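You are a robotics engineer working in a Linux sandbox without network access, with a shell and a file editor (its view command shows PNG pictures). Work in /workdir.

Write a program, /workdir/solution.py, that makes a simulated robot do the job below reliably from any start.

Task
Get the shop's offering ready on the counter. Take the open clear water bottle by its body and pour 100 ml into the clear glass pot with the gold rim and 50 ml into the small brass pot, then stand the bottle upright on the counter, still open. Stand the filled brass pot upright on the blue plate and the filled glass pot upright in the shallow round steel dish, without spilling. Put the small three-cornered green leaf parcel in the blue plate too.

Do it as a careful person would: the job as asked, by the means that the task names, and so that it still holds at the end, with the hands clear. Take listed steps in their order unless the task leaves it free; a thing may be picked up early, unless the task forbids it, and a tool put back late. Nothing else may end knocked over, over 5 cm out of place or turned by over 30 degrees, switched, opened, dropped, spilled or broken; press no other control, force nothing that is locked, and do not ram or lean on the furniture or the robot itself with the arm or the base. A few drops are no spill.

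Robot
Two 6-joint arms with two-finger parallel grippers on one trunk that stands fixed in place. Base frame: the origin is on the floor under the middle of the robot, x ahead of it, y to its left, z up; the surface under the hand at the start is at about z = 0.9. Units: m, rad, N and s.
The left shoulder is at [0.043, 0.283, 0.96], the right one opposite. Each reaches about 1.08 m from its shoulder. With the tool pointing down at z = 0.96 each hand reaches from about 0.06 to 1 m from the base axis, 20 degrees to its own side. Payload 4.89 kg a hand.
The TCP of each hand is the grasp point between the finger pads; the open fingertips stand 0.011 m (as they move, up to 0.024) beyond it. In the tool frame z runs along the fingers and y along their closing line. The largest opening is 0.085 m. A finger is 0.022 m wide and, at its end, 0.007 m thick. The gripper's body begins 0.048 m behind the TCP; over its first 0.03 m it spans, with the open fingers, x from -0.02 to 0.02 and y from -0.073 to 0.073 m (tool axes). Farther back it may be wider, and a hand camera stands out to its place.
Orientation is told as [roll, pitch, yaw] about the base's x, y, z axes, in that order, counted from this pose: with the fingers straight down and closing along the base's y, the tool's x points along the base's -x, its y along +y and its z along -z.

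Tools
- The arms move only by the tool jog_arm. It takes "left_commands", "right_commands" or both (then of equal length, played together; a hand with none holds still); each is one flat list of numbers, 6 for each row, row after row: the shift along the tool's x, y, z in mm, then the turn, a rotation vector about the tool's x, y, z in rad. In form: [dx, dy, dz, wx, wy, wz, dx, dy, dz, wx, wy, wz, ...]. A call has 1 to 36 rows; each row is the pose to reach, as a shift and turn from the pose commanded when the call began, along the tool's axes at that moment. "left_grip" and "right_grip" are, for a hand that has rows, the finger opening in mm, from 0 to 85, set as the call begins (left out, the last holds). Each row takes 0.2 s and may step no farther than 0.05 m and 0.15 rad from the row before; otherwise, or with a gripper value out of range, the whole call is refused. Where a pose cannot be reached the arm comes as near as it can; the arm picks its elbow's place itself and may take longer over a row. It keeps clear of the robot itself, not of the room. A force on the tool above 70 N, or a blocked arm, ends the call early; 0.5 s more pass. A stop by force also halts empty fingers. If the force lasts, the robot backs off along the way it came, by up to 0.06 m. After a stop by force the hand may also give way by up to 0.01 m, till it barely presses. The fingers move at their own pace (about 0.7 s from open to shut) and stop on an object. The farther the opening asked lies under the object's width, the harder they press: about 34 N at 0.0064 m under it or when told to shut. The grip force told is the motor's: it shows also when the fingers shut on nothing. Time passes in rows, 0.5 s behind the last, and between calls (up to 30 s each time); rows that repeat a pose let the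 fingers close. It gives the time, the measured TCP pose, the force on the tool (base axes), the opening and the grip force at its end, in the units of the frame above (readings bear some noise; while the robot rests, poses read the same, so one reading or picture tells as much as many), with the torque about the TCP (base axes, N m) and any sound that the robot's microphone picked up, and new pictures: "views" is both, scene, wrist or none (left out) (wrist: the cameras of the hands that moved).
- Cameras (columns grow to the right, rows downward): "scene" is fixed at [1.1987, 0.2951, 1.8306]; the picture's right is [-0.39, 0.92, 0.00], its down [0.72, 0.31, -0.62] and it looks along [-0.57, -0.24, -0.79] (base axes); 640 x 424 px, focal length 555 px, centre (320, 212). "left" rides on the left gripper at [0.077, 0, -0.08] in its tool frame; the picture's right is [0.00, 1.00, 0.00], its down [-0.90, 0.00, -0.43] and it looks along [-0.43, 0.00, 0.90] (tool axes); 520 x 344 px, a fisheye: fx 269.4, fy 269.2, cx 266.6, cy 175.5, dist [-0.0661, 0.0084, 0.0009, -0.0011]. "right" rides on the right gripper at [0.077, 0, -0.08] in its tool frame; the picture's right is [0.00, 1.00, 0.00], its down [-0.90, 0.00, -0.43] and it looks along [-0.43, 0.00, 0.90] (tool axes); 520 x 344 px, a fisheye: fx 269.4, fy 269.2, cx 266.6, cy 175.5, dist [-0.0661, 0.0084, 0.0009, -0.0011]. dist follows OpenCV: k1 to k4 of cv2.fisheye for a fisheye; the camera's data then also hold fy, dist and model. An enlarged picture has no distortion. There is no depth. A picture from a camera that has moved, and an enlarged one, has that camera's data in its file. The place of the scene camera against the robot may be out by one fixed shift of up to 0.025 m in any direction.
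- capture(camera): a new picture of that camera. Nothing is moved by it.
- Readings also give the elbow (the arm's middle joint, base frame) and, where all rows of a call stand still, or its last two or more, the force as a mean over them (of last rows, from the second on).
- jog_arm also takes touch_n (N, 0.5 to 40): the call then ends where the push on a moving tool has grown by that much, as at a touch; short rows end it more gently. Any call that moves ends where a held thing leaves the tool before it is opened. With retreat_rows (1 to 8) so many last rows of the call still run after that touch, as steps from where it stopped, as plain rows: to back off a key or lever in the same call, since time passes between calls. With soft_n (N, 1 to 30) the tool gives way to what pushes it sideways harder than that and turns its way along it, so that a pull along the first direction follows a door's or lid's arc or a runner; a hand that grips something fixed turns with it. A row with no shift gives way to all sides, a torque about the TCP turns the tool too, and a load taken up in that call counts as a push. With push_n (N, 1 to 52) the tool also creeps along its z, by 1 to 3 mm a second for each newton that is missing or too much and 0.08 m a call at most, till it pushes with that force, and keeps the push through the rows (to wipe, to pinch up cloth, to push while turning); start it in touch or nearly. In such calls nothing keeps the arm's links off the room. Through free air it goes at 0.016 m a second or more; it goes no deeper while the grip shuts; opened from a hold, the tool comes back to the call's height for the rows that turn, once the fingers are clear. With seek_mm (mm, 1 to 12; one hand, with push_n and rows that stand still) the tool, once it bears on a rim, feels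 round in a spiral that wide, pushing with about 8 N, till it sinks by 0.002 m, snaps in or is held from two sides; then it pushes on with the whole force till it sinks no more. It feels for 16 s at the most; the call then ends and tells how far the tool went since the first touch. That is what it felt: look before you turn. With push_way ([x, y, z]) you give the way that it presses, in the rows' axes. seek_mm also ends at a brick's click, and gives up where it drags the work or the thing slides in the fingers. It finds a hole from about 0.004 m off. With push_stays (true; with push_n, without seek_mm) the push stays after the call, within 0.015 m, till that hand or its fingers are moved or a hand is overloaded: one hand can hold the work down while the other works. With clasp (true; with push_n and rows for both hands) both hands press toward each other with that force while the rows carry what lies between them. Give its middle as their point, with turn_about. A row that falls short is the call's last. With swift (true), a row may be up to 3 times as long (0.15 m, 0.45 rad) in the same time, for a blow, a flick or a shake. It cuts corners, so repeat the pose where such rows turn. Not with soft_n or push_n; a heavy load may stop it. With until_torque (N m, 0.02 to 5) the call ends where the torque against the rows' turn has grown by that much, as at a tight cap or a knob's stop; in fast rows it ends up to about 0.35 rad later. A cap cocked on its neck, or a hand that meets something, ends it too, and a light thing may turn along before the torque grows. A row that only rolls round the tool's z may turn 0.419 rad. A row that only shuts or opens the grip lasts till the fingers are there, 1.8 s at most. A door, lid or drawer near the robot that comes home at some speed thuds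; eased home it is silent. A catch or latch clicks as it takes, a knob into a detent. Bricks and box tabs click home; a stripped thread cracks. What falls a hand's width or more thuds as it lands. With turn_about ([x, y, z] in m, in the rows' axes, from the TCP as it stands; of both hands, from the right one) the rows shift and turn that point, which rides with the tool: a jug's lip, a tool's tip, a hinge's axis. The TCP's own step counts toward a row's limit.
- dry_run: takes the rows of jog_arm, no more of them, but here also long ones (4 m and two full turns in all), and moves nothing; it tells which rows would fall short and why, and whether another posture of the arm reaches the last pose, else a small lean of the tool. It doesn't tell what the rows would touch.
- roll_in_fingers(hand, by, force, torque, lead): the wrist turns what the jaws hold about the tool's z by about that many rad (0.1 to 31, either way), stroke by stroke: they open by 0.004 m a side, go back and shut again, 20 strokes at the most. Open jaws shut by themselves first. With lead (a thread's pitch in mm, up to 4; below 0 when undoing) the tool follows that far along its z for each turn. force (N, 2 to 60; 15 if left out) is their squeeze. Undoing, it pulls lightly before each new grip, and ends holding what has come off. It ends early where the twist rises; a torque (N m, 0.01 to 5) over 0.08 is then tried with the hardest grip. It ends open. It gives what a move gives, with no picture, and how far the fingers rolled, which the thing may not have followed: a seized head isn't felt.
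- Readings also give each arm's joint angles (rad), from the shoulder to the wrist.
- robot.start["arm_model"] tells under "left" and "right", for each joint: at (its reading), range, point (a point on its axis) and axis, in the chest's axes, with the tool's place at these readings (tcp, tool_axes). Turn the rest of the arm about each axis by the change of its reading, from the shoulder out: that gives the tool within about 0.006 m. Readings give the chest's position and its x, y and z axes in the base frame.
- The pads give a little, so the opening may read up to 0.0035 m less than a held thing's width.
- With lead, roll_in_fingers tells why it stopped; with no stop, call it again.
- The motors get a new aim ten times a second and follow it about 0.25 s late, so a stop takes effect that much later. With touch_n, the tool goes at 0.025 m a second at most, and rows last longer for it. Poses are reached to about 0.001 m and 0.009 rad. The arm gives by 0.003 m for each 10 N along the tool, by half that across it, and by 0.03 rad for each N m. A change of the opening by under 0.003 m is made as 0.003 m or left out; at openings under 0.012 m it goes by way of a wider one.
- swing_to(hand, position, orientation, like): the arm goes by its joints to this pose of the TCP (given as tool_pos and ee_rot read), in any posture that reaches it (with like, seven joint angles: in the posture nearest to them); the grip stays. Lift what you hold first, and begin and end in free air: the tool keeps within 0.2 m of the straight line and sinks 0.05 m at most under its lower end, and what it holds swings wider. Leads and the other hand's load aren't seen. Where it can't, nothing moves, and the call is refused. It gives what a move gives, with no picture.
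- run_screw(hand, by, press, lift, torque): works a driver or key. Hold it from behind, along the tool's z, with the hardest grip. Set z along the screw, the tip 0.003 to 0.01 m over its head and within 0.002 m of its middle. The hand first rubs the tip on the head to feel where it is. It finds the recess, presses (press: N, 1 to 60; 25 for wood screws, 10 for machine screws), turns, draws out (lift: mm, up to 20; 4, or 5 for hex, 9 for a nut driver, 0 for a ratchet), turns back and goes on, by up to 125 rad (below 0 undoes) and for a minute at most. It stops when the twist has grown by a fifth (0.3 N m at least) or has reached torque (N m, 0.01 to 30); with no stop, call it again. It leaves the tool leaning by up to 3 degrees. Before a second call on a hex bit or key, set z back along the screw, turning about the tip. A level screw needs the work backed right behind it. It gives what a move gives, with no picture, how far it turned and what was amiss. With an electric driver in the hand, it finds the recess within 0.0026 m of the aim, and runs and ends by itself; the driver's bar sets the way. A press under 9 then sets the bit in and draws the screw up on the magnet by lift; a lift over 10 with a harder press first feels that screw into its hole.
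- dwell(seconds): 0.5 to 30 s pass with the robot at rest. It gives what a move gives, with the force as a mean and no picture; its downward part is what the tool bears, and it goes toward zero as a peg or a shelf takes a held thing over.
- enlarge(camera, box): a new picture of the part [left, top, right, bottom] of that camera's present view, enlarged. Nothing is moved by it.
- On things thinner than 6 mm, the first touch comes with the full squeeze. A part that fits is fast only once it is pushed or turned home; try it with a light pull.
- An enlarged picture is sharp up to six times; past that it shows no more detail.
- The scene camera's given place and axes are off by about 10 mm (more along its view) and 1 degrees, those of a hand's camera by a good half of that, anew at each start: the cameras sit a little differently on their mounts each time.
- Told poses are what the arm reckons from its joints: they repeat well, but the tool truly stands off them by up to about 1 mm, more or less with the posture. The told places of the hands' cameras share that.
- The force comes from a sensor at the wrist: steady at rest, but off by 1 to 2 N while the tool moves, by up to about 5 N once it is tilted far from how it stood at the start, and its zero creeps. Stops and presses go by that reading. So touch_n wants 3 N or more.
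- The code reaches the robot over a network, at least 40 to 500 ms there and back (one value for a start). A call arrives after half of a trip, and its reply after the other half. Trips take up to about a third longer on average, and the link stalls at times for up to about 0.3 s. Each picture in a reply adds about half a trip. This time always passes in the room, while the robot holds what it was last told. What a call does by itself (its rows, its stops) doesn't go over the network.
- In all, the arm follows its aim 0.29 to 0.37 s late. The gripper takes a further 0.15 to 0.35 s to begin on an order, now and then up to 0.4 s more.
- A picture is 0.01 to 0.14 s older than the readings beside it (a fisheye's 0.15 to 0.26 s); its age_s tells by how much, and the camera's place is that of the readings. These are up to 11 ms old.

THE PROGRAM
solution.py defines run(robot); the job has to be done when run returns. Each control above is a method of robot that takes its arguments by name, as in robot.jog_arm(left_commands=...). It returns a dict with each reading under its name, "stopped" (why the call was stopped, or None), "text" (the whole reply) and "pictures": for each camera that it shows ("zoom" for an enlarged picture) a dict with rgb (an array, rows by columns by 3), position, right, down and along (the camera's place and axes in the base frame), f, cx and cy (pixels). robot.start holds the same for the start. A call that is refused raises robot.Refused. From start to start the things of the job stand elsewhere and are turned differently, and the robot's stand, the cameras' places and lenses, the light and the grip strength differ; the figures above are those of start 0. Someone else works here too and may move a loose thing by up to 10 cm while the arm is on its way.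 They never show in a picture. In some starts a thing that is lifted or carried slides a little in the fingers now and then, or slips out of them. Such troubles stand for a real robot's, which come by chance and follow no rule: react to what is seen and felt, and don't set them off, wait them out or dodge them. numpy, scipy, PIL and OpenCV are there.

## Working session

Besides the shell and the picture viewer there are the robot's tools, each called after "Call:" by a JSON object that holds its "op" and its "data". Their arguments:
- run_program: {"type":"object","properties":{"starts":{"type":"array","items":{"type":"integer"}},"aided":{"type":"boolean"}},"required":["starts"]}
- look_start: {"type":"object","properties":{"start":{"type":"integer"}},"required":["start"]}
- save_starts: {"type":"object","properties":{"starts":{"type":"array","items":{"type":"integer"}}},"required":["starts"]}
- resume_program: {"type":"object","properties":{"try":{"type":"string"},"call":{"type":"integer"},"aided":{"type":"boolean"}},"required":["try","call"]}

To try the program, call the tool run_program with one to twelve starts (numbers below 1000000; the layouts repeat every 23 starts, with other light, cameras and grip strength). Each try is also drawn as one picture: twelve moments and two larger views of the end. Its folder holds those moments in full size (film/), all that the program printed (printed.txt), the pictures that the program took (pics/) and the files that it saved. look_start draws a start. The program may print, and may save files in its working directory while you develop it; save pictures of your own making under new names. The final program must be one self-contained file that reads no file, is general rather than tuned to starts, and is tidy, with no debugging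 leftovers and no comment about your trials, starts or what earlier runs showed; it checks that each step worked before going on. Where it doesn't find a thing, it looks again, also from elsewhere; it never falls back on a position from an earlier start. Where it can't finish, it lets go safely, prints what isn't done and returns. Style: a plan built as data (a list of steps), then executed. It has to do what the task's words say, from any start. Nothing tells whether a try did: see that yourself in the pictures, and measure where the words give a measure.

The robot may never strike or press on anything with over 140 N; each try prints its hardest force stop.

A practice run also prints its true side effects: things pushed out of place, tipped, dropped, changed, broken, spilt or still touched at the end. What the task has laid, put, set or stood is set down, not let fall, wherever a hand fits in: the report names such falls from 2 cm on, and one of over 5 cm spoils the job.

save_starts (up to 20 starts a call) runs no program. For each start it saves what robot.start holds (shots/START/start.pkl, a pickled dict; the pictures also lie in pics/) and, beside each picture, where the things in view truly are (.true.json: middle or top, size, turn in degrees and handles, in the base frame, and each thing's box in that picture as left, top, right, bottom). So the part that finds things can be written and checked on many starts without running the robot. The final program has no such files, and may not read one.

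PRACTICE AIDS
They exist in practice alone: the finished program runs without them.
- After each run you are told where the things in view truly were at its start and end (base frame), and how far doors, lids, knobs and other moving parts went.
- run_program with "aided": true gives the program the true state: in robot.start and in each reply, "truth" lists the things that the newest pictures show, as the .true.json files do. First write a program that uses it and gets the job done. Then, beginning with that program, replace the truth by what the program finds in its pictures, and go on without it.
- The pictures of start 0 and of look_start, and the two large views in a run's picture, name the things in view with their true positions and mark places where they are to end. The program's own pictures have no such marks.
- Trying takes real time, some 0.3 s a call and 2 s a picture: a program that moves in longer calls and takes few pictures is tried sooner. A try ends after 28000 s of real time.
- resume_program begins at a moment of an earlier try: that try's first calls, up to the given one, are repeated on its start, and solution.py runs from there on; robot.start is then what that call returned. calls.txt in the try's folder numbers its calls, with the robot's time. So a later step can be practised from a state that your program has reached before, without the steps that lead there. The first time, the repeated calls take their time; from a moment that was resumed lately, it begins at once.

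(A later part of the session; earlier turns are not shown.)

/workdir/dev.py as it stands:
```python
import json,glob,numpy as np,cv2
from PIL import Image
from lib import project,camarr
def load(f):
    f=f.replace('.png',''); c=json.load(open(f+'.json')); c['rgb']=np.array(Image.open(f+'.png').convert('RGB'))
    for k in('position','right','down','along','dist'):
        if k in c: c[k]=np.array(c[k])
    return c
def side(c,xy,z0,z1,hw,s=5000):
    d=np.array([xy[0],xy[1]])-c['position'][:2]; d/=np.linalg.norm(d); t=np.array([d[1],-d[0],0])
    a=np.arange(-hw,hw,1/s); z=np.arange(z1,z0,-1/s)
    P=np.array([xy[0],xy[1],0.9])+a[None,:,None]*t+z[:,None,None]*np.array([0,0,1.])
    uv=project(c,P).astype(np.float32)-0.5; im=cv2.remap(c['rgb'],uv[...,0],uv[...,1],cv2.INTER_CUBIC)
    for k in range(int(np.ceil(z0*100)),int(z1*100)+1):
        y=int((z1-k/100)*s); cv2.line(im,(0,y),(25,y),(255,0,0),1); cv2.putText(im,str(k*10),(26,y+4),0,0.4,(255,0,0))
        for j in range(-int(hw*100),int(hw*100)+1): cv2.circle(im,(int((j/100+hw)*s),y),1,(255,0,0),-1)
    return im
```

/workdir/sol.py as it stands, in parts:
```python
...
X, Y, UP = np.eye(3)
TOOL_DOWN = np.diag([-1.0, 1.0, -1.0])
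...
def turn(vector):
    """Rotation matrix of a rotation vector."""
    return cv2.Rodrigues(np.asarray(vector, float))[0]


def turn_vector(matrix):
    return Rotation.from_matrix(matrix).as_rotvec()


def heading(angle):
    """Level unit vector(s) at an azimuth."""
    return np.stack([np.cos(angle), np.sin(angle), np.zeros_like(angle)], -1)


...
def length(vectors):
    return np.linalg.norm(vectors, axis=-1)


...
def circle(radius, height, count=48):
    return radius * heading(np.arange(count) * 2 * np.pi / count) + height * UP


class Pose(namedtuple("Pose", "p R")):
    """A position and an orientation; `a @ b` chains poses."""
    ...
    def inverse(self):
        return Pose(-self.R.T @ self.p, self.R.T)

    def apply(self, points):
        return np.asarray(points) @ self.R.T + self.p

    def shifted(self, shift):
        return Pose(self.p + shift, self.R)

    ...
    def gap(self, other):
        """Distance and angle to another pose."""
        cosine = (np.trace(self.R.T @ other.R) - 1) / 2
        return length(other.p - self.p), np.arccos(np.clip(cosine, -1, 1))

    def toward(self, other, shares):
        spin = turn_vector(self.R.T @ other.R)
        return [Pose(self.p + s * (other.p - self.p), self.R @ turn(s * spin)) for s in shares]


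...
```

```bash
cd /workdir; python3 - <<'EOF'
from sol import *
import pickle
H=np.array([[-46.1,21.2,0],[46.1,17.6,0],[7.8,-22,0],[-46.6,24.1,17.5],[46,20.4,14.3],[8.1,-10.2,19.5]])
a=np.arctan2(3.65,92.4); H=H@turn(a*UP).T; o=np.array([H[2,0],(H[2,1]+H[3:5,1].mean())/2,0]); print(np.degrees(a),o); print(np.round(H-o,1))
from dev import load
A=[];B=[]
for s,(u,v) in ((0,(409,74)),(2,(328,80)),(6,(252,117)),(10,(319,126))):
    c=load(f'shots/{s}/pics/000_scene'); d=c['right']*(u-320)/c['f']+c['down']*(v-212)/c['f']+c['along']; print(c['position']+d*(0.8-c['position'][2])/d[2])
EOF
cat > src/b_things.py <<'EOF'
# ---------------------------------------------------------------------------------------------
# The things
# ---------------------------------------------------------------------------------------------


def lathe(*profile):
    return np.concatenate([circle(radius, height) for radius, height in profile])


@dataclass
class Kind:
    """Size and looks of a thing. Its frame has the origin under its middle, z up."""
    radius: float               # of the upright cylinder that holds it
    height: float
    mark: tuple                 # radius and height of the level circle by which it is known
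    tint: tuple = None          # hue, hue tolerance (degrees) and least saturation
    band: float = 0.0           # half the thickness, if the mark is a thin ring
    hull: np.ndarray = None     # points that span the outline of a solid thing
    range_error: float = 0.02   # relative error of the distance told by its apparent size
    least_quality: float = 0.6  # share of the outline that has to be seen


KINDS = {
    "bottle": Kind(0.034, 0.283, (0.0141, 0.267), (232, 16, 0.35), band=0.0017, range_error=0.01),
    "glass pot": Kind(0.043, 0.069, (0.03087, 0.0665), (42, 12, 0.4), band=0.003,
                      range_error=0.005),
    "brass pot": Kind(0.029, 0.060, (0.0289, 0.0588), (36, 16, 0.45), range_error=0.01, hull=lathe(
        (0.0166, 0.0), (0.0253, 0.0116), (0.0283, 0.0226), (0.0289, 0.0588))),
    "plate": Kind(0.110, 0.027, (0.1101, 0.0255), (206, 16, 0.3), hull=lathe((0.1101, 0.0255)),
                  range_error=0.003, least_quality=0.45),
    "dish": Kind(0.063, 0.023, (0.0602, 0.0215), band=0.003, least_quality=0.5),
    "parcel": Kind(0.055, 0.020, (0.02, 0.012), (98, 24, 0.3), hull=np.array([
        [-0.0556, 0.0191, 0.0], [0.0367, 0.0191, 0.0], [0.0, -0.0219, 0.0],
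        [-0.0562, 0.0219, 0.0175], [0.0365, 0.0219, 0.0143], [-0.0002, -0.0101, 0.0195]])),
    "cap": Kind(0.016, 0.016, (0.016, 0.016), (232, 16, 0.45),
                hull=lathe((0.016, 0.0), (0.016, 0.016))),
}
EOF
cat > src/d_arms.py <<'EOF'
# ---------------------------------------------------------------------------------------------
# Arms
# ---------------------------------------------------------------------------------------------

SIDES = {"left": 1, "right": -1}
RIGHT_BASE = np.array([0.06, -0.42, 0.96])      # the left arm is the right one's mirror image
UPPER_ARM, FOREARM, WRIST_SIDE, WRIST_LINK, TOOL_LENGTH = 0.425, 0.392, 0.134, 0.1, 0.242
JOINT_LOW = np.array([-2.0, -1.2, 0.35, -1.0, 0.4, -2.9])
JOINT_HIGH = np.array([2.0, 1.8, 2.7, 4.6, 2.7, 2.9])
MAST = np.array([-0.04, 0.0])
OPEN = 0.085
ROW_SECONDS = 0.2


class Trouble(Exception):
    """Something did not go as planned; the step that met it is tried again."""


def arm_model(side, poses, opening=OPEN):
    """Joint angles (n, 6) and covering spheres (n, m, 4) for n tool poses; NaN if out of reach."""
    mirror = np.array([1.0, -SIDES[side], 1.0])
    p = np.array([pose.p for pose in poses]) * mirror
    R = np.array([pose.R for pose in poses]) * mirror[:, None] * mirror
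    tool_x, tool_z = R[:, :, 0], R[:, :, 2]

    def dot(a, b):
        return np.sum(a * b, -1)

    wrist = p - TOOL_LENGTH * tool_z - RIGHT_BASE
    with np.errstate(invalid="ignore", divide="ignore"):
        pan = np.arctan2(wrist[:, 1], wrist[:, 0]) - np.arcsin(WRIST_SIDE / length(wrist[:, :2]))
        out = heading(pan)
        aside = np.cross(UP, out)
        pitch = np.arctan2(-dot(tool_z, out), -tool_z[:, 2])
        link = np.cos(pitch)[:, None] * out - np.sin(pitch)[:, None] * UP
        forearm_end = wrist - WRIST_LINK * link - WRIST_SIDE * aside
        bend = np.arccos((dot(forearm_end, forearm_end) - UPPER_ARM ** 2 - FOREARM ** 2)
                         / (2 * UPPER_ARM * FOREARM))
    lift = (np.arctan2(dot(forearm_end, out), forearm_end[:, 2])
            - np.arctan2(FOREARM * np.sin(bend), UPPER_ARM + FOREARM * np.cos(bend)))
    joints = np.stack([pan, lift, bend, lift + bend - pitch,
                       np.arccos(np.clip(dot(tool_z, aside), -1, 1)),
                       np.arctan2(dot(tool_x, np.cross(link, tool_z)), -dot(tool_x, link))], -1)
    elbow = UPPER_ARM * (np.sin(lift)[:, None] * out + np.cos(lift)[:, None] * UP)
    links = [(wrist - share * WRIST_LINK * link, 0.052) for share in (0, 0.5, 1)]
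    links += [(forearm_end + 0.06 * aside, 0.05)]
    links += [(forearm_end + share * (elbow - forearm_end), 0.055) for share in np.arange(6) / 5]
    links += [(share * elbow + WRIST_SIDE * aside, 0.062) for share in (0.4, 0.7, 1)]
    gripper = gripper_spheres(opening)
    centres = np.concatenate([p[:, None] + gripper[:, :3] @ R.transpose(0, 2, 1),
                              np.stack([centre for centre, _ in links], 1) + RIGHT_BASE], 1)
    radii = np.r_[gripper[:, 3], [radius for _, radius in links]]
    return joints, with_radii(centres * mirror, radii)


def gripper_spheres(opening):
    """Spheres over the gripper, in the tool frame; the first four are the finger pads."""
    half = opening / 2
    fingers = [(0, side * y, z, radius) for y, z, radius in (
        (half + 0.003, 0.008, 0.011), (half + 0.005, -0.012, 0.012),
        (half + 0.012, -0.04, 0.02), (0.045, -0.07, 0.025)) for side in (1, -1)]
    return np.array(fingers + [(0.077, 0, -0.09, 0.028), (0, 0, -0.095, 0.04),
                               (0, 0, -0.14, 0.042), (0, 0, -0.19, 0.045)])


def with_radii(centres, radii):
    return np.concatenate([centres, np.broadcast_to(radii, centres.shape[:-1])[..., None]], -1)


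def thing_spheres(name):
    """Spheres over a thing, in its own frame."""
    kind = KINDS[name]
    if name == "bottle":
        return np.array([(0, 0, z, radius) for z, radius in (
            (0.028, 0.037), (0.06, 0.035), (0.095, 0.035), (0.13, 0.035), (0.165, 0.035),
            (0.195, 0.034), (0.225, 0.027), (0.25, 0.018), (0.272, 0.016))])
    if name == "parcel":
        corners = kind.hull[:3]
        return with_radii(0.01 * UP + 0.85 * np.r_[corners, -corners / 2, [[0, 0, 0]]], 0.01)
    return np.array([(0, 0, kind.height / 2, 1.05 * kind.radius)])


def outside(*gaps):
    """Distance to a box or cylinder from the signed gaps to its faces."""
    gaps = np.stack(np.broadcast_arrays(*gaps))
    return np.linalg.norm(np.maximum(gaps, 0), axis=0) + np.minimum(gaps.max(0), 0)


def sphere_gaps(spheres, others):
    """Least gap from each of n sets of spheres to the other spheres."""
    others = others.reshape(-1, 4)
    gaps = length(spheres[:, :, None, :3] - others[:, :3]) - spheres[:, :, None, 3] - others[:, 3]
    return gaps.min((1, 2))


class Link:
    """The robot's controls, with the newest readings."""

    def __init__(self, robot):
        self.robot, self.readings = robot, robot.start

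    def call(self, control, **arguments):
        try:
            reply = getattr(self.robot, control)(**arguments)
        except self.robot.Refused as refusal:
            raise Trouble(f"{control} was refused: {refusal}") from refusal
        self.readings = {**self.readings, **reply}
        return reply


class Hand:
    """One arm with its gripper, and what it holds."""

    def __init__(self, link, side):
        self.link, self.side = link, side
        self.held = None            # name of the thing held
        self.hold = None            # its pose in the tool frame

    def reading(self, name):
        return np.array(self.link.readings[f"{self.side}_{name}"], float)

    @property
    def pose(self):
        axes = Rotation.from_euler("xyz", self.reading("ee_rot")).as_matrix() @ TOOL_DOWN
        return Pose(self.reading("tool_pos"), axes)

    @property
    def opening(self):
        return float(self.reading("grip_width"))

    def rows(self, poses):
        back = self.pose.inverse()
        steps = [back @ pose for pose in poses]
        flat = np.ravel([np.r_[1000 * step.p, turn_vector(step.R)] for step in steps])
        return {f"{self.side}_commands": flat.tolist()}

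    def play(self, poses, **options):
        """Go through rows of poses; returns why the call was stopped, or None."""
        return self.link.call("jog_arm", **self.rows(poses), **options)["stopped"]

    def can_follow(self, poses):
        return "every row is in reach" in self.link.call("dry_run", **self.rows(poses))["text"]

    def move(self, goal, speed=0.22):
        """Go straight to a pose, easing in and out; `speed` is the top speed in m/s."""
        distance, angle = self.pose.gap(goal)
        count = max(2, int(np.ceil(1.5 * max(distance, angle / 3) / speed / ROW_SECONDS)))
        if count > 35:
            self.move(self.pose.toward(goal, [0.5])[0], speed)
            return self.move(goal, speed)
        shares = np.arange(1, count + 1) / count
        stopped = self.play(self.pose.toward(goal, shares ** 2 * (3 - 2 * shares)) + [goal])
        if stopped:
            raise Trouble(stopped)
        distance, angle = self.pose.gap(goal)
        if distance > 0.008 or angle > 0.05:
            raise Trouble(f"the {self.side} hand fell short of its pose")

    def lower(self, depth):
        """Go down gently, by `depth` at the most; tells whether something was met."""
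        count = int(np.clip(np.ceil(depth / 0.002), 2, 36))
        start = self.pose
        poses = start.toward(start.shifted(-depth * UP), np.arange(1, count + 1) / count)
        return self.play(poses, touch_n=3.5) is not None

    def grip(self, opening):
        self.link.call("jog_arm", **{f"{self.side}_commands": [0.0] * 24,
                                     f"{self.side}_grip": 1000 * min(opening, OPEN)})

    def model(self, poses, opening=None, load=None):
        """Joints and spheres of the arm at tool poses, with its load: (name, pose in the tool)."""
        joints, spheres = arm_model(self.side, poses, self.opening if opening is None else opening)
        name, hold = load or (self.held, self.hold)
        if name:
            own = thing_spheres(name)
            centres = np.array([(pose @ hold).apply(own[:, :3]) for pose in poses])
            spheres = np.concatenate([spheres, with_radii(centres, own[:, 3])], 1)
        return joints, spheres

    def spheres(self, poses=None):
        spheres = self.model(poses or [self.pose])[1].reshape(-1, 4)
        return spheres[np.isfinite(spheres).all(1)]


EOF
```

```text
2.262131171152437 [8.66229184 0.27292026 0.        ]
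[[-55.6  19.1   0. ]
 [ 36.7  19.1   0. ]
 [  0.  -21.9   0. ]
 [-56.2  22.   17.5]
 [ 36.5  21.9  14.3]
 [ -0.2 -10.1  19.5]]
[-0.12118343  0.01910528  0.8       ]
[-0.15486653 -0.04991956  0.8       ]
[-0.03623538 -0.02993652  0.8       ]
[-0.08027271 -0.01591217  0.8       ]
```

```bash
cd /workdir && ls && cat build.sh && cat src/a_head.py src/b_things.py
```

```text
build.sh
dev.py
exp1.py
exp2.py
exp3.py
exp4.py
lib.py
mont.py
pics
runs
shots
sol.py
solution.py
src
start0
t1.py
t2.py
t3.py
t4.py
view
views.pkl
cat src/*.py > sol.py
"""Get the shop's offering ready: pour two measures of water and arrange the pots and the parcel.

The things are found by fitting their outlines in enlarged pictures, which also calibrates the
cameras. Arm poses are chosen with a sphere model of the robot. A pour is metered by the loss of
weight while the tilted bottle stands still, and checked against the water level in the bottle.
"""
import time
from collections import namedtuple
from dataclasses import dataclass

import cv2
import numpy as np
from scipy.ndimage import gaussian_filter1d, map_coordinates, maximum_filter
from scipy.optimize import brentq, least_squares
from scipy.spatial.transform import Rotation

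# ---------------------------------------------------------------------------------------------
# Geometry
# ---------------------------------------------------------------------------------------------

X, Y, UP = np.eye(3)
TOOL_DOWN = np.diag([-1.0, 1.0, -1.0])
COUNTER_Z = 0.9


def turn(vector):
    """Rotation matrix of a rotation vector."""
    return cv2.Rodrigues(np.asarray(vector, float))[0]


def turn_vector(matrix):
    return Rotation.from_matrix(matrix).as_rotvec()


def heading(angle):
    """Level unit vector(s) at an azimuth."""
    return np.stack([np.cos(angle), np.sin(angle), np.zeros_like(angle)], -1)


def azimuth(vector):
    return float(np.arctan2(vector[1], vector[0]))


def wrapped(angle):
    return (angle + np.pi) % (2 * np.pi) - np.pi


def length(vectors):
    return np.linalg.norm(vectors, axis=-1)


def unit(vectors):
    return vectors / np.maximum(length(vectors), 1e-12)[..., None]


def ramp(values, zero, one):
    """0 at `zero`, 1 at `one`, clipped outside."""
    return np.clip((values - zero) / (one - zero), 0.0, 1.0)


def circle(radius, height, count=48):
    return radius * heading(np.arange(count) * 2 * np.pi / count) + height * UP


class Pose(namedtuple("Pose", "p R")):
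    """A position and an orientation; `a @ b` chains poses."""

    def __matmul__(self, other):
        return Pose(self.p + self.R @ other.p, self.R @ other.R)

    def inverse(self):
        return Pose(-self.R.T @ self.p, self.R.T)

    def apply(self, points):
        return np.asarray(points) @ self.R.T + self.p

    def shifted(self, shift):
        return Pose(self.p + shift, self.R)

    def at_height(self, z):
        return self.shifted((z - self.p[2]) * UP)

    def gap(self, other):
        """Distance and angle to another pose."""
        cosine = (np.trace(self.R.T @ other.R) - 1) / 2
        return length(other.p - self.p), np.arccos(np.clip(cosine, -1, 1))

    def toward(self, other, shares):
        spin = turn_vector(self.R.T @ other.R)
        return [Pose(self.p + s * (other.p - self.p), self.R @ turn(s * spin)) for s in shares]


def standing(position, yaw=0.0):
    return Pose(np.array(position, float), turn(yaw * UP))


def tool_axes(bearing, dip=np.pi / 2):
    """The tool points along `bearing`, `dip` below level, with its camera underneath."""
    return turn(bearing * UP) @ turn((dip - np.pi / 2) * Y) @ TOOL_DOWN


# ---------------------------------------------------------------------------------------------
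# The things
# ---------------------------------------------------------------------------------------------


def lathe(*profile):
    return np.concatenate([circle(radius, height) for radius, height in profile])


@dataclass
class Kind:
    """Size and looks of a thing. Its frame has the origin under its middle, z up."""
    radius: float               # of the upright cylinder that holds it
    height: float
    mark: tuple                 # radius and height of the level circle by which it is known
    tint: tuple = None          # hue, hue tolerance (degrees) and least saturation
    band: float = 0.0           # half the thickness, if the mark is a thin ring
    hull: np.ndarray = None     # points that span the outline of a solid thing
    range_error: float = 0.02   # relative error of the distance told by its apparent size
    least_quality: float = 0.6  # share of the outline that has to be seen


KINDS = {
    "bottle": Kind(0.034, 0.283, (0.0141, 0.267), (232, 16, 0.35), band=0.0017, range_error=0.01),
    "glass pot": Kind(0.043, 0.069, (0.03087, 0.0665), (42, 12, 0.4), band=0.003,
                      range_error=0.005),
    "brass pot": Kind(0.029, 0.060, (0.0289, 0.0588), (36, 16, 0.45), range_error=0.01, hull=lathe(
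        (0.0166, 0.0), (0.0253, 0.0116), (0.0283, 0.0226), (0.0289, 0.0588))),
    "plate": Kind(0.110, 0.027, (0.1101, 0.0255), (206, 16, 0.3), hull=lathe((0.1101, 0.0255)),
                  range_error=0.003, least_quality=0.45),
    "dish": Kind(0.063, 0.023, (0.0602, 0.0215), band=0.003, least_quality=0.5),
    "parcel": Kind(0.055, 0.020, (0.02, 0.012), (98, 24, 0.3), hull=np.array([
        [-0.0556, 0.0191, 0.0], [0.0367, 0.0191, 0.0], [0.0, -0.0219, 0.0],
        [-0.0562, 0.0219, 0.0175], [0.0365, 0.0219, 0.0143], [-0.0002, -0.0101, 0.0195]])),
    "cap": Kind(0.016, 0.016, (0.016, 0.016), (232, 16, 0.45),
                hull=lathe((0.016, 0.0), (0.016, 0.016))),
}
```

```bash
cd /workdir && cat src/c_vision.py
```

```text
# ---------------------------------------------------------------------------------------------
# Pictures
# ---------------------------------------------------------------------------------------------

WORK_AREA = (0.34, 0.90, -0.78, 0.78)       # x and y limits of the search
GRID = 0.002
Fit = namedtuple("Fit", "pose quality")


class Picture:
    """A picture with its camera; `mounts` holds each camera's correction of its told pose."""

    def __init__(self, camera, data, mounts):
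        self.camera, self.data, self.mounts = camera, data, mounts
        self.rgb = np.asarray(data["rgb"], np.float32)
        axes = np.array([data["right"], data["down"], data["along"]], float).T
        self.told = Pose(np.array(data["position"], float), Rotation.from_matrix(axes).as_matrix())
        self.tints = {}

    @property
    def pose(self):
        return self.told @ self.mounts[self.camera]

    def project(self, points):
        """Pixel indices (column, row) of points in the base frame."""
        data = self.data
        local = self.pose.inverse().apply(points)
        if data.get("model") == "fisheye":
            off = np.maximum(length(local[..., :2]), 1e-9)
            angle = np.minimum(np.arctan2(off, local[..., 2]), 1.4)
            scale = angle * np.polyval([*data["dist"][::-1], 1.0], angle ** 2) / off
        else:
            scale = 1 / np.maximum(local[..., 2], 1e-3)
        focal = np.array([data["f"], data.get("fy", data["f"])])
        return local[..., :2] * scale[..., None] * focal + [data["cx"] - 0.5, data["cy"] - 0.5]

    def shows(self, points, border=2):
        pixels = self.project(points)
        size = np.array(self.rgb.shape[1::-1])
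        return np.all((pixels >= border) & (pixels <= size - 1 - border), -1)

    def pixels_per_metre(self, point):
        steps = self.project(point + 1e-3 * np.eye(3)) - self.project(point)
        return np.linalg.norm(steps, 2) * 1e3

    def tint(self, kind):
        """How well each pixel has the colour of a kind, from 0 to 1."""
        if kind.tint not in self.tints:
            hue, saturation, value = cv2.split(cv2.cvtColor(
                cv2.GaussianBlur(self.rgb, (0, 0), 0.6), cv2.COLOR_RGB2HSV))
            wanted, tolerance, least = kind.tint
            off = np.abs((hue - wanted + 180) % 360 - 180)
            self.tints[kind.tint] = (ramp(off, 1.5 * tolerance, 0.75 * tolerance)
                                     * ramp(saturation, 0.5 * least, 1.25 * least)
                                     * ramp(value, 10, 22)).astype(np.float32)
        return self.tints[kind.tint]


def sample(image, pixels):
    pixels = pixels.astype(np.float32)
    return cv2.remap(image, pixels[..., 0], pixels[..., 1], cv2.INTER_LINEAR,
                     borderMode=cv2.BORDER_REPLICATE)


def level_grid(area, z):
    xs, ys = np.arange(area[0], area[1], GRID), np.arange(area[2], area[3], GRID)
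    return np.stack(np.broadcast_arrays(xs[:, None], ys[None, :], z), -1)


def ring_mean(image, inner, outer, order=0):
    """Mean over a ring round each grid cell; order 2 keeps the radial part of a direction field."""
    reach = int(outer / GRID) + 1
    x, y = np.mgrid[-reach:reach + 1, -reach:reach + 1] * GRID
    ring = (np.hypot(x, y) >= inner) & (np.hypot(x, y) <= outer)
    kernel = ring * np.exp(-1j * order * np.arctan2(y, x)) / ring.sum()
    mean = cv2.filter2D(np.real(image).astype(np.float32), -1, kernel.real)
    if order:
        mean -= cv2.filter2D(np.imag(image).astype(np.float32), -1, kernel.imag)
    return mean


def likeness(picture, name, grid):
    """How much each cell of a level grid looks like the middle of a thing's mark."""
    kind = KINDS[name]
    radius = kind.mark[0]
    pixels, shown = picture.project(grid), picture.shows(grid)
    blur = 0.4 * GRID * picture.pixels_per_metre(grid.mean((0, 1)))

    def flat(image):
        return sample(cv2.GaussianBlur(image, (0, 0), blur), pixels)

    if kind.tint is None:
        slope_x, slope_y = np.gradient(np.log(flat(picture.rgb.mean(2)) + 20))
        slope = (slope_x + 1j * slope_y) * shown
        edges = slope ** 2 / (np.abs(slope) ** 2 + 0.04 ** 2)
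        plate = flat(picture.tint(KINDS["plate"]))
        return (ring_mean(edges, radius - 0.008, radius + 0.002, 2)
                - ring_mean(plate, radius, radius + 0.02))
    tint = flat(picture.tint(kind)) * shown
    if kind.band:
        half = max(kind.band, 0.002)
        return (ring_mean(tint, radius - half, radius + half) - ring_mean(tint, 0, 0.55 * radius)
                - ring_mean(tint, radius + 2.5 * half, radius + 5 * half))
    inner = 0.65 * radius if name == "plate" else 0.0
    outer = 1.15 * radius if name == "plate" else kind.radius + 0.004
    return ring_mean(tint, inner, 0.95 * radius) - ring_mean(tint, outer, outer + 0.015)


def candidates(pictures, name, area, foot_z=COUNTER_Z, slack=0.0, count=3):
    """Likely places of a thing, best first; the pictures may disagree by `slack`."""
    kind = KINDS[name]
    grid = level_grid(np.add(area, (kind.radius + 0.02) * np.array([-1, 1, -1, 1])),
                      foot_z + kind.mark[1])
    scores = [np.maximum(likeness(picture, name, grid), 0) for picture in pictures]
    spread = 2 * int(slack / GRID) + 1
    total = np.mean([maximum_filter(score, spread) + 0.2 * score for score in scores], 0)
    total *= np.all((grid[..., :2] >= area[::2]) & (grid[..., :2] <= area[1::2]), -1)
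    places = []
    while len(places) < count and total.max() > 0.04:
        best = grid.reshape(-1, 3)[total.argmax()]
        places.append(best - kind.mark[1] * UP)
        total[length(grid - best) < kind.mark[0] + 2 * slack] = 0
    return places


def outline(picture, kind, pose):
    """Points of a thing's outline, in its own frame, and their outward normals in the picture."""
    if kind.band:
        middle = circle(*kind.mark, 60)
        sight = middle - pose.inverse().apply(picture.pose.p)
        radial = unit(middle * [1, 1, 0])
        across = unit(np.cross(np.cross(UP, radial), sight))
        across *= np.sign(np.sum(across * radial, -1))[:, None]
        outward = np.concatenate([across, -across])
        points = np.concatenate([middle, middle]) + kind.band * outward
        ahead = picture.project(pose.apply(points + 1e-4 * outward))
        return points, unit(ahead - picture.project(pose.apply(points)))
    pixels = picture.project(pose.apply(kind.hull))
    corners = cv2.convexHull(pixels.astype(np.float32), returnPoints=False).ravel()
    points, normals = [], []
    for a, b in zip(corners, np.roll(corners, -1)):
        start, side = kind.hull[a], kind.hull[b] - kind.hull[a]
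        along = unit(pixels[b] - pixels[a])
        if len(kind.hull) < 12:
            shares = np.arange(0.003, length(side) - 0.002, 0.003) / length(side)
        else:
            shares = [0.5] if length(side) < 0.2 * kind.radius else []
        points += [start + share * side for share in shares]
        normals += [[along[1], -along[0]]] * len(shares)
    return np.reshape(points, (-1, 3)), np.reshape(normals, (-1, 2))


def edge_offsets(picture, kind, pixels, normals, reach):
    """Along each normal: how far off the thing's edge is (pixels), and how plain it is (0 to 1)."""
    steps = np.arange(-np.ceil(reach) - 4, np.ceil(reach) + 4.1, 0.5)
    lines = pixels[:, None] + steps[None, :, None] * normals[:, None]
    colours = sample(cv2.GaussianBlur(picture.rgb, (0, 0), 0.7), lines)
    contrast = length(gaussian_filter1d(colours, 2, axis=1, order=1))
    if kind.tint is None:
        plain = ramp(contrast, 0, 8)
    else:
        plain = -7.5 * gaussian_filter1d(sample(picture.tint(kind), lines), 3, axis=1, order=1)
    rows = np.arange(len(pixels))
    best = np.argmax(plain * ramp(np.abs(steps), 2.5 * reach, 0) * (np.abs(steps) <= reach), 1)
    weights = contrast ** 4 * (np.abs(steps - steps[best, None]) <= 2) + 1e-9
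    return weights @ steps / weights.sum(1), np.clip(plain[rows, best], 0, 1)


def fit_outline(picture, name, guess, free_height=False, reaches=(8, 4, 2, 1, 1)):
    """Move a thing until its outline lies on the picture's edges; reaches are in millimetres."""
    kind, pose, quality = KINDS[name], guess, 0.0
    scale = picture.pixels_per_metre(guess.apply(kind.mark[1] * UP))
    free = np.array([1, 1, free_height, name == "parcel"], bool)

    def moved(change):
        full = np.zeros(4)
        full[free] = change
        return Pose(pose.p + full[:3], turn(20 * full[3] * UP) @ pose.R)

    for reach in reaches:
        points, normals = outline(picture, kind, pose)
        shown = picture.shows(pose.apply(points))
        if shown.sum() < 12:
            return Fit(pose, 0.0)
        points, normals = points[shown], normals[shown]
        pixels = picture.project(pose.apply(points))
        offsets, plain = edge_offsets(picture, kind, pixels, normals, max(reach * scale / 1e3, 2.5))
        edges = pixels + offsets[:, None] * normals

        def misses(change):
            return np.sum((picture.project(moved(change).apply(points)) - edges) * normals, -1)

        change = least_squares(lambda c: np.r_[misses(c) * plain, c * 30], np.zeros(free.sum()),
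                               loss="cauchy", f_scale=max(0.15 * reach * scale / 1e3, 0.7),
                               x_scale=1e-3, max_nfev=15).x
        close = np.abs(misses(change)) < max(0.0007 * scale, 1.2)
        quality = np.sum(close & (plain > 0.3)) / len(shown)
        pose = moved(change)
    return Fit(pose, quality)


def parcel_yaws(picture, place):
    """The parcel's three likeliest turns, by how its faces cover the green in the picture."""
    kind = KINDS["parcel"]
    tint = picture.tint(kind)
    poses, covers = [], []
    for yaw in np.arange(24) * np.pi / 12:
        pose = standing(place, yaw)
        pose = pose.shifted(-pose.R @ kind.hull[:3].mean(0))
        mask = np.zeros_like(tint)
        corners = picture.project(pose.apply(kind.hull)).astype(np.int32)
        cv2.fillConvexPoly(mask, cv2.convexHull(corners), 1.0)
        poses.append(pose)
        covers.append(np.sum(mask * (tint - 0.5)))
    return [poses[i] for i in np.argsort(covers)[::-1][:3]]


def detect(picture, name, near, reach):
    """The best fit of an upright thing within `reach` of a place in an enlarged picture."""
    area = (near[0] - reach, near[0] + reach, near[1] - reach, near[1] + reach)
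    fits = [Fit(standing(near), 0.0)]
    for place in candidates([picture], name, area, near[2], count=2):
        guesses = parcel_yaws(picture, place) if name == "parcel" else [standing(place)]
        fits += [fit_outline(picture, name, guess, free_height=True) for guess in guesses]
    return max(fits, key=lambda fit: fit.quality)
```

```bash
cd /workdir && cat src/d_arms.py
```

```text
# ---------------------------------------------------------------------------------------------
# Arms
# ---------------------------------------------------------------------------------------------

SIDES = {"left": 1, "right": -1}
RIGHT_BASE = np.array([0.06, -0.42, 0.96])      # the left arm is the right one's mirror image
UPPER_ARM, FOREARM, WRIST_SIDE, WRIST_LINK, TOOL_LENGTH = 0.425, 0.392, 0.134, 0.1, 0.242
JOINT_LOW = np.array([-2.0, -1.2, 0.35, -1.0, 0.4, -2.9])
JOINT_HIGH = np.array([2.0, 1.8, 2.7, 4.6, 2.7, 2.9])
MAST = np.array([-0.04, 0.0])
OPEN = 0.085
ROW_SECONDS = 0.2


class Trouble(Exception):
    """Something did not go as planned; the step that met it is tried again."""


def arm_model(side, poses, opening=OPEN):
    """Joint angles (n, 6) and covering spheres (n, m, 4) for n tool poses; NaN if out of reach."""
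    mirror = np.array([1.0, -SIDES[side], 1.0])
    p = np.array([pose.p for pose in poses]) * mirror
    R = np.array([pose.R for pose in poses]) * mirror[:, None] * mirror
    tool_x, tool_z = R[:, :, 0], R[:, :, 2]

    def dot(a, b):
        return np.sum(a * b, -1)

    wrist = p - TOOL_LENGTH * tool_z - RIGHT_BASE
    with np.errstate(invalid="ignore", divide="ignore"):
        pan = np.arctan2(wrist[:, 1], wrist[:, 0]) - np.arcsin(WRIST_SIDE / length(wrist[:, :2]))
        out = heading(pan)
        aside = np.cross(UP, out)
        pitch = np.arctan2(-dot(tool_z, out), -tool_z[:, 2])
        link = np.cos(pitch)[:, None] * out - np.sin(pitch)[:, None] * UP
        forearm_end = wrist - WRIST_LINK * link - WRIST_SIDE * aside
        bend = np.arccos((dot(forearm_end, forearm_end) - UPPER_ARM ** 2 - FOREARM ** 2)
                         / (2 * UPPER_ARM * FOREARM))
    lift = (np.arctan2(dot(forearm_end, out), forearm_end[:, 2])
            - np.arctan2(FOREARM * np.sin(bend), UPPER_ARM + FOREARM * np.cos(bend)))
    joints = np.stack([pan, lift, bend, lift + bend - pitch,
                       np.arccos(np.clip(dot(tool_z, aside), -1, 1)),
                       np.arctan2(dot(tool_x, np.cross(link, tool_z)), -dot(tool_x, link))], -1)
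    elbow = UPPER_ARM * (np.sin(lift)[:, None] * out + np.cos(lift)[:, None] * UP)
    links = [(wrist - share * WRIST_LINK * link, 0.052) for share in (0, 0.5, 1)]
    links += [(forearm_end + 0.06 * aside, 0.05)]
    links += [(forearm_end + share * (elbow - forearm_end), 0.055) for share in np.arange(6) / 5]
    links += [(share * elbow + WRIST_SIDE * aside, 0.062) for share in (0.4, 0.7, 1)]
    gripper = gripper_spheres(opening)
    centres = np.concatenate([p[:, None] + gripper[:, :3] @ R.transpose(0, 2, 1),
                              np.stack([centre for centre, _ in links], 1) + RIGHT_BASE], 1)
    radii = np.r_[gripper[:, 3], [radius for _, radius in links]]
    return joints, with_radii(centres * mirror, radii)


def gripper_spheres(opening):
    """Spheres over the gripper, in the tool frame; the first four are the finger pads."""
    half = opening / 2
    fingers = [(0, side * y, z, radius) for y, z, radius in (
        (half + 0.003, 0.008, 0.011), (half + 0.005, -0.012, 0.012),
        (half + 0.012, -0.04, 0.02), (0.045, -0.07, 0.025)) for side in (1, -1)]
    return np.array(fingers + [(0.077, 0, -0.09, 0.028), (0, 0, -0.095, 0.04),
                               (0, 0, -0.14, 0.042), (0, 0, -0.19, 0.045)])


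def with_radii(centres, radii):
    return np.concatenate([centres, np.broadcast_to(radii, centres.shape[:-1])[..., None]], -1)


def thing_spheres(name):
    """Spheres over a thing, in its own frame."""
    kind = KINDS[name]
    if name == "bottle":
        return np.array([(0, 0, z, radius) for z, radius in (
            (0.028, 0.037), (0.06, 0.035), (0.095, 0.035), (0.13, 0.035), (0.165, 0.035),
            (0.195, 0.034), (0.225, 0.027), (0.25, 0.018), (0.272, 0.016))])
    if name == "parcel":
        corners = kind.hull[:3]
        return with_radii(0.01 * UP + 0.85 * np.r_[corners, -corners / 2, [[0, 0, 0]]], 0.01)
    return np.array([(0, 0, kind.height / 2, 1.05 * kind.radius)])


def outside(*gaps):
    """Distance to a box or cylinder from the signed gaps to its faces."""
    gaps = np.stack(np.broadcast_arrays(*gaps))
    return np.linalg.norm(np.maximum(gaps, 0), axis=0) + np.minimum(gaps.max(0), 0)


def sphere_gaps(spheres, others):
    """Least gap from each of n sets of spheres to the other spheres."""
    others = others.reshape(-1, 4)
    gaps = length(spheres[:, :, None, :3] - others[:, :3]) - spheres[:, :, None, 3] - others[:, 3]
    return gaps.min((1, 2))


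class Link:
    """The robot's controls, with the newest readings."""

    def __init__(self, robot):
        self.robot, self.readings = robot, robot.start

    def call(self, control, **arguments):
        try:
            reply = getattr(self.robot, control)(**arguments)
        except self.robot.Refused as refusal:
            raise Trouble(f"{control} was refused: {refusal}") from refusal
        self.readings = {**self.readings, **reply}
        return reply


class Hand:
    """One arm with its gripper, and what it holds."""

    def __init__(self, link, side):
        self.link, self.side = link, side
        self.held = None            # name of the thing held
        self.hold = None            # its pose in the tool frame

    def reading(self, name):
        return np.array(self.link.readings[f"{self.side}_{name}"], float)

    @property
    def pose(self):
        axes = Rotation.from_euler("xyz", self.reading("ee_rot")).as_matrix() @ TOOL_DOWN
        return Pose(self.reading("tool_pos"), axes)

    @property
    def opening(self):
        return float(self.reading("grip_width"))

    def rows(self, poses):
        back = self.pose.inverse()
        steps = [back @ pose for pose in poses]
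        flat = np.ravel([np.r_[1000 * step.p, turn_vector(step.R)] for step in steps])
        return {f"{self.side}_commands": flat.tolist()}

    def play(self, poses, **options):
        """Go through rows of poses; returns why the call was stopped, or None."""
        return self.link.call("jog_arm", **self.rows(poses), **options)["stopped"]

    def can_follow(self, poses):
        return "every row is in reach" in self.link.call("dry_run", **self.rows(poses))["text"]

    def move(self, goal, speed=0.22):
        """Go straight to a pose, easing in and out; `speed` is the top speed in m/s."""
        distance, angle = self.pose.gap(goal)
        count = max(2, int(np.ceil(1.5 * max(distance, angle / 3) / speed / ROW_SECONDS)))
        if count > 35:
            self.move(self.pose.toward(goal, [0.5])[0], speed)
            return self.move(goal, speed)
        shares = np.arange(1, count + 1) / count
        stopped = self.play(self.pose.toward(goal, shares ** 2 * (3 - 2 * shares)) + [goal])
        if stopped:
            raise Trouble(stopped)
        distance, angle = self.pose.gap(goal)
        if distance > 0.008 or angle > 0.05:
            raise Trouble(f"the {self.side} hand fell short of its pose")

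    def lower(self, depth):
        """Go down gently, by `depth` at the most; tells whether something was met."""
        count = int(np.clip(np.ceil(depth / 0.002), 2, 36))
        start = self.pose
        poses = start.toward(start.shifted(-depth * UP), np.arange(1, count + 1) / count)
        return self.play(poses, touch_n=3.5) is not None

    def grip(self, opening):
        self.link.call("jog_arm", **{f"{self.side}_commands": [0.0] * 24,
                                     f"{self.side}_grip": 1000 * min(opening, OPEN)})

    def model(self, poses, opening=None, load=None):
        """Joints and spheres of the arm at tool poses, with its load: (name, pose in the tool)."""
        joints, spheres = arm_model(self.side, poses, self.opening if opening is None else opening)
        name, hold = load or (self.held, self.hold)
        if name:
            own = thing_spheres(name)
            centres = np.array([(pose @ hold).apply(own[:, :3]) for pose in poses])
            spheres = np.concatenate([spheres, with_radii(centres, own[:, 3])], 1)
        return joints, spheres

    def spheres(self, poses=None):
        spheres = self.model(poses or [self.pose])[1].reshape(-1, 4)
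        return spheres[np.isfinite(spheres).all(1)]
```

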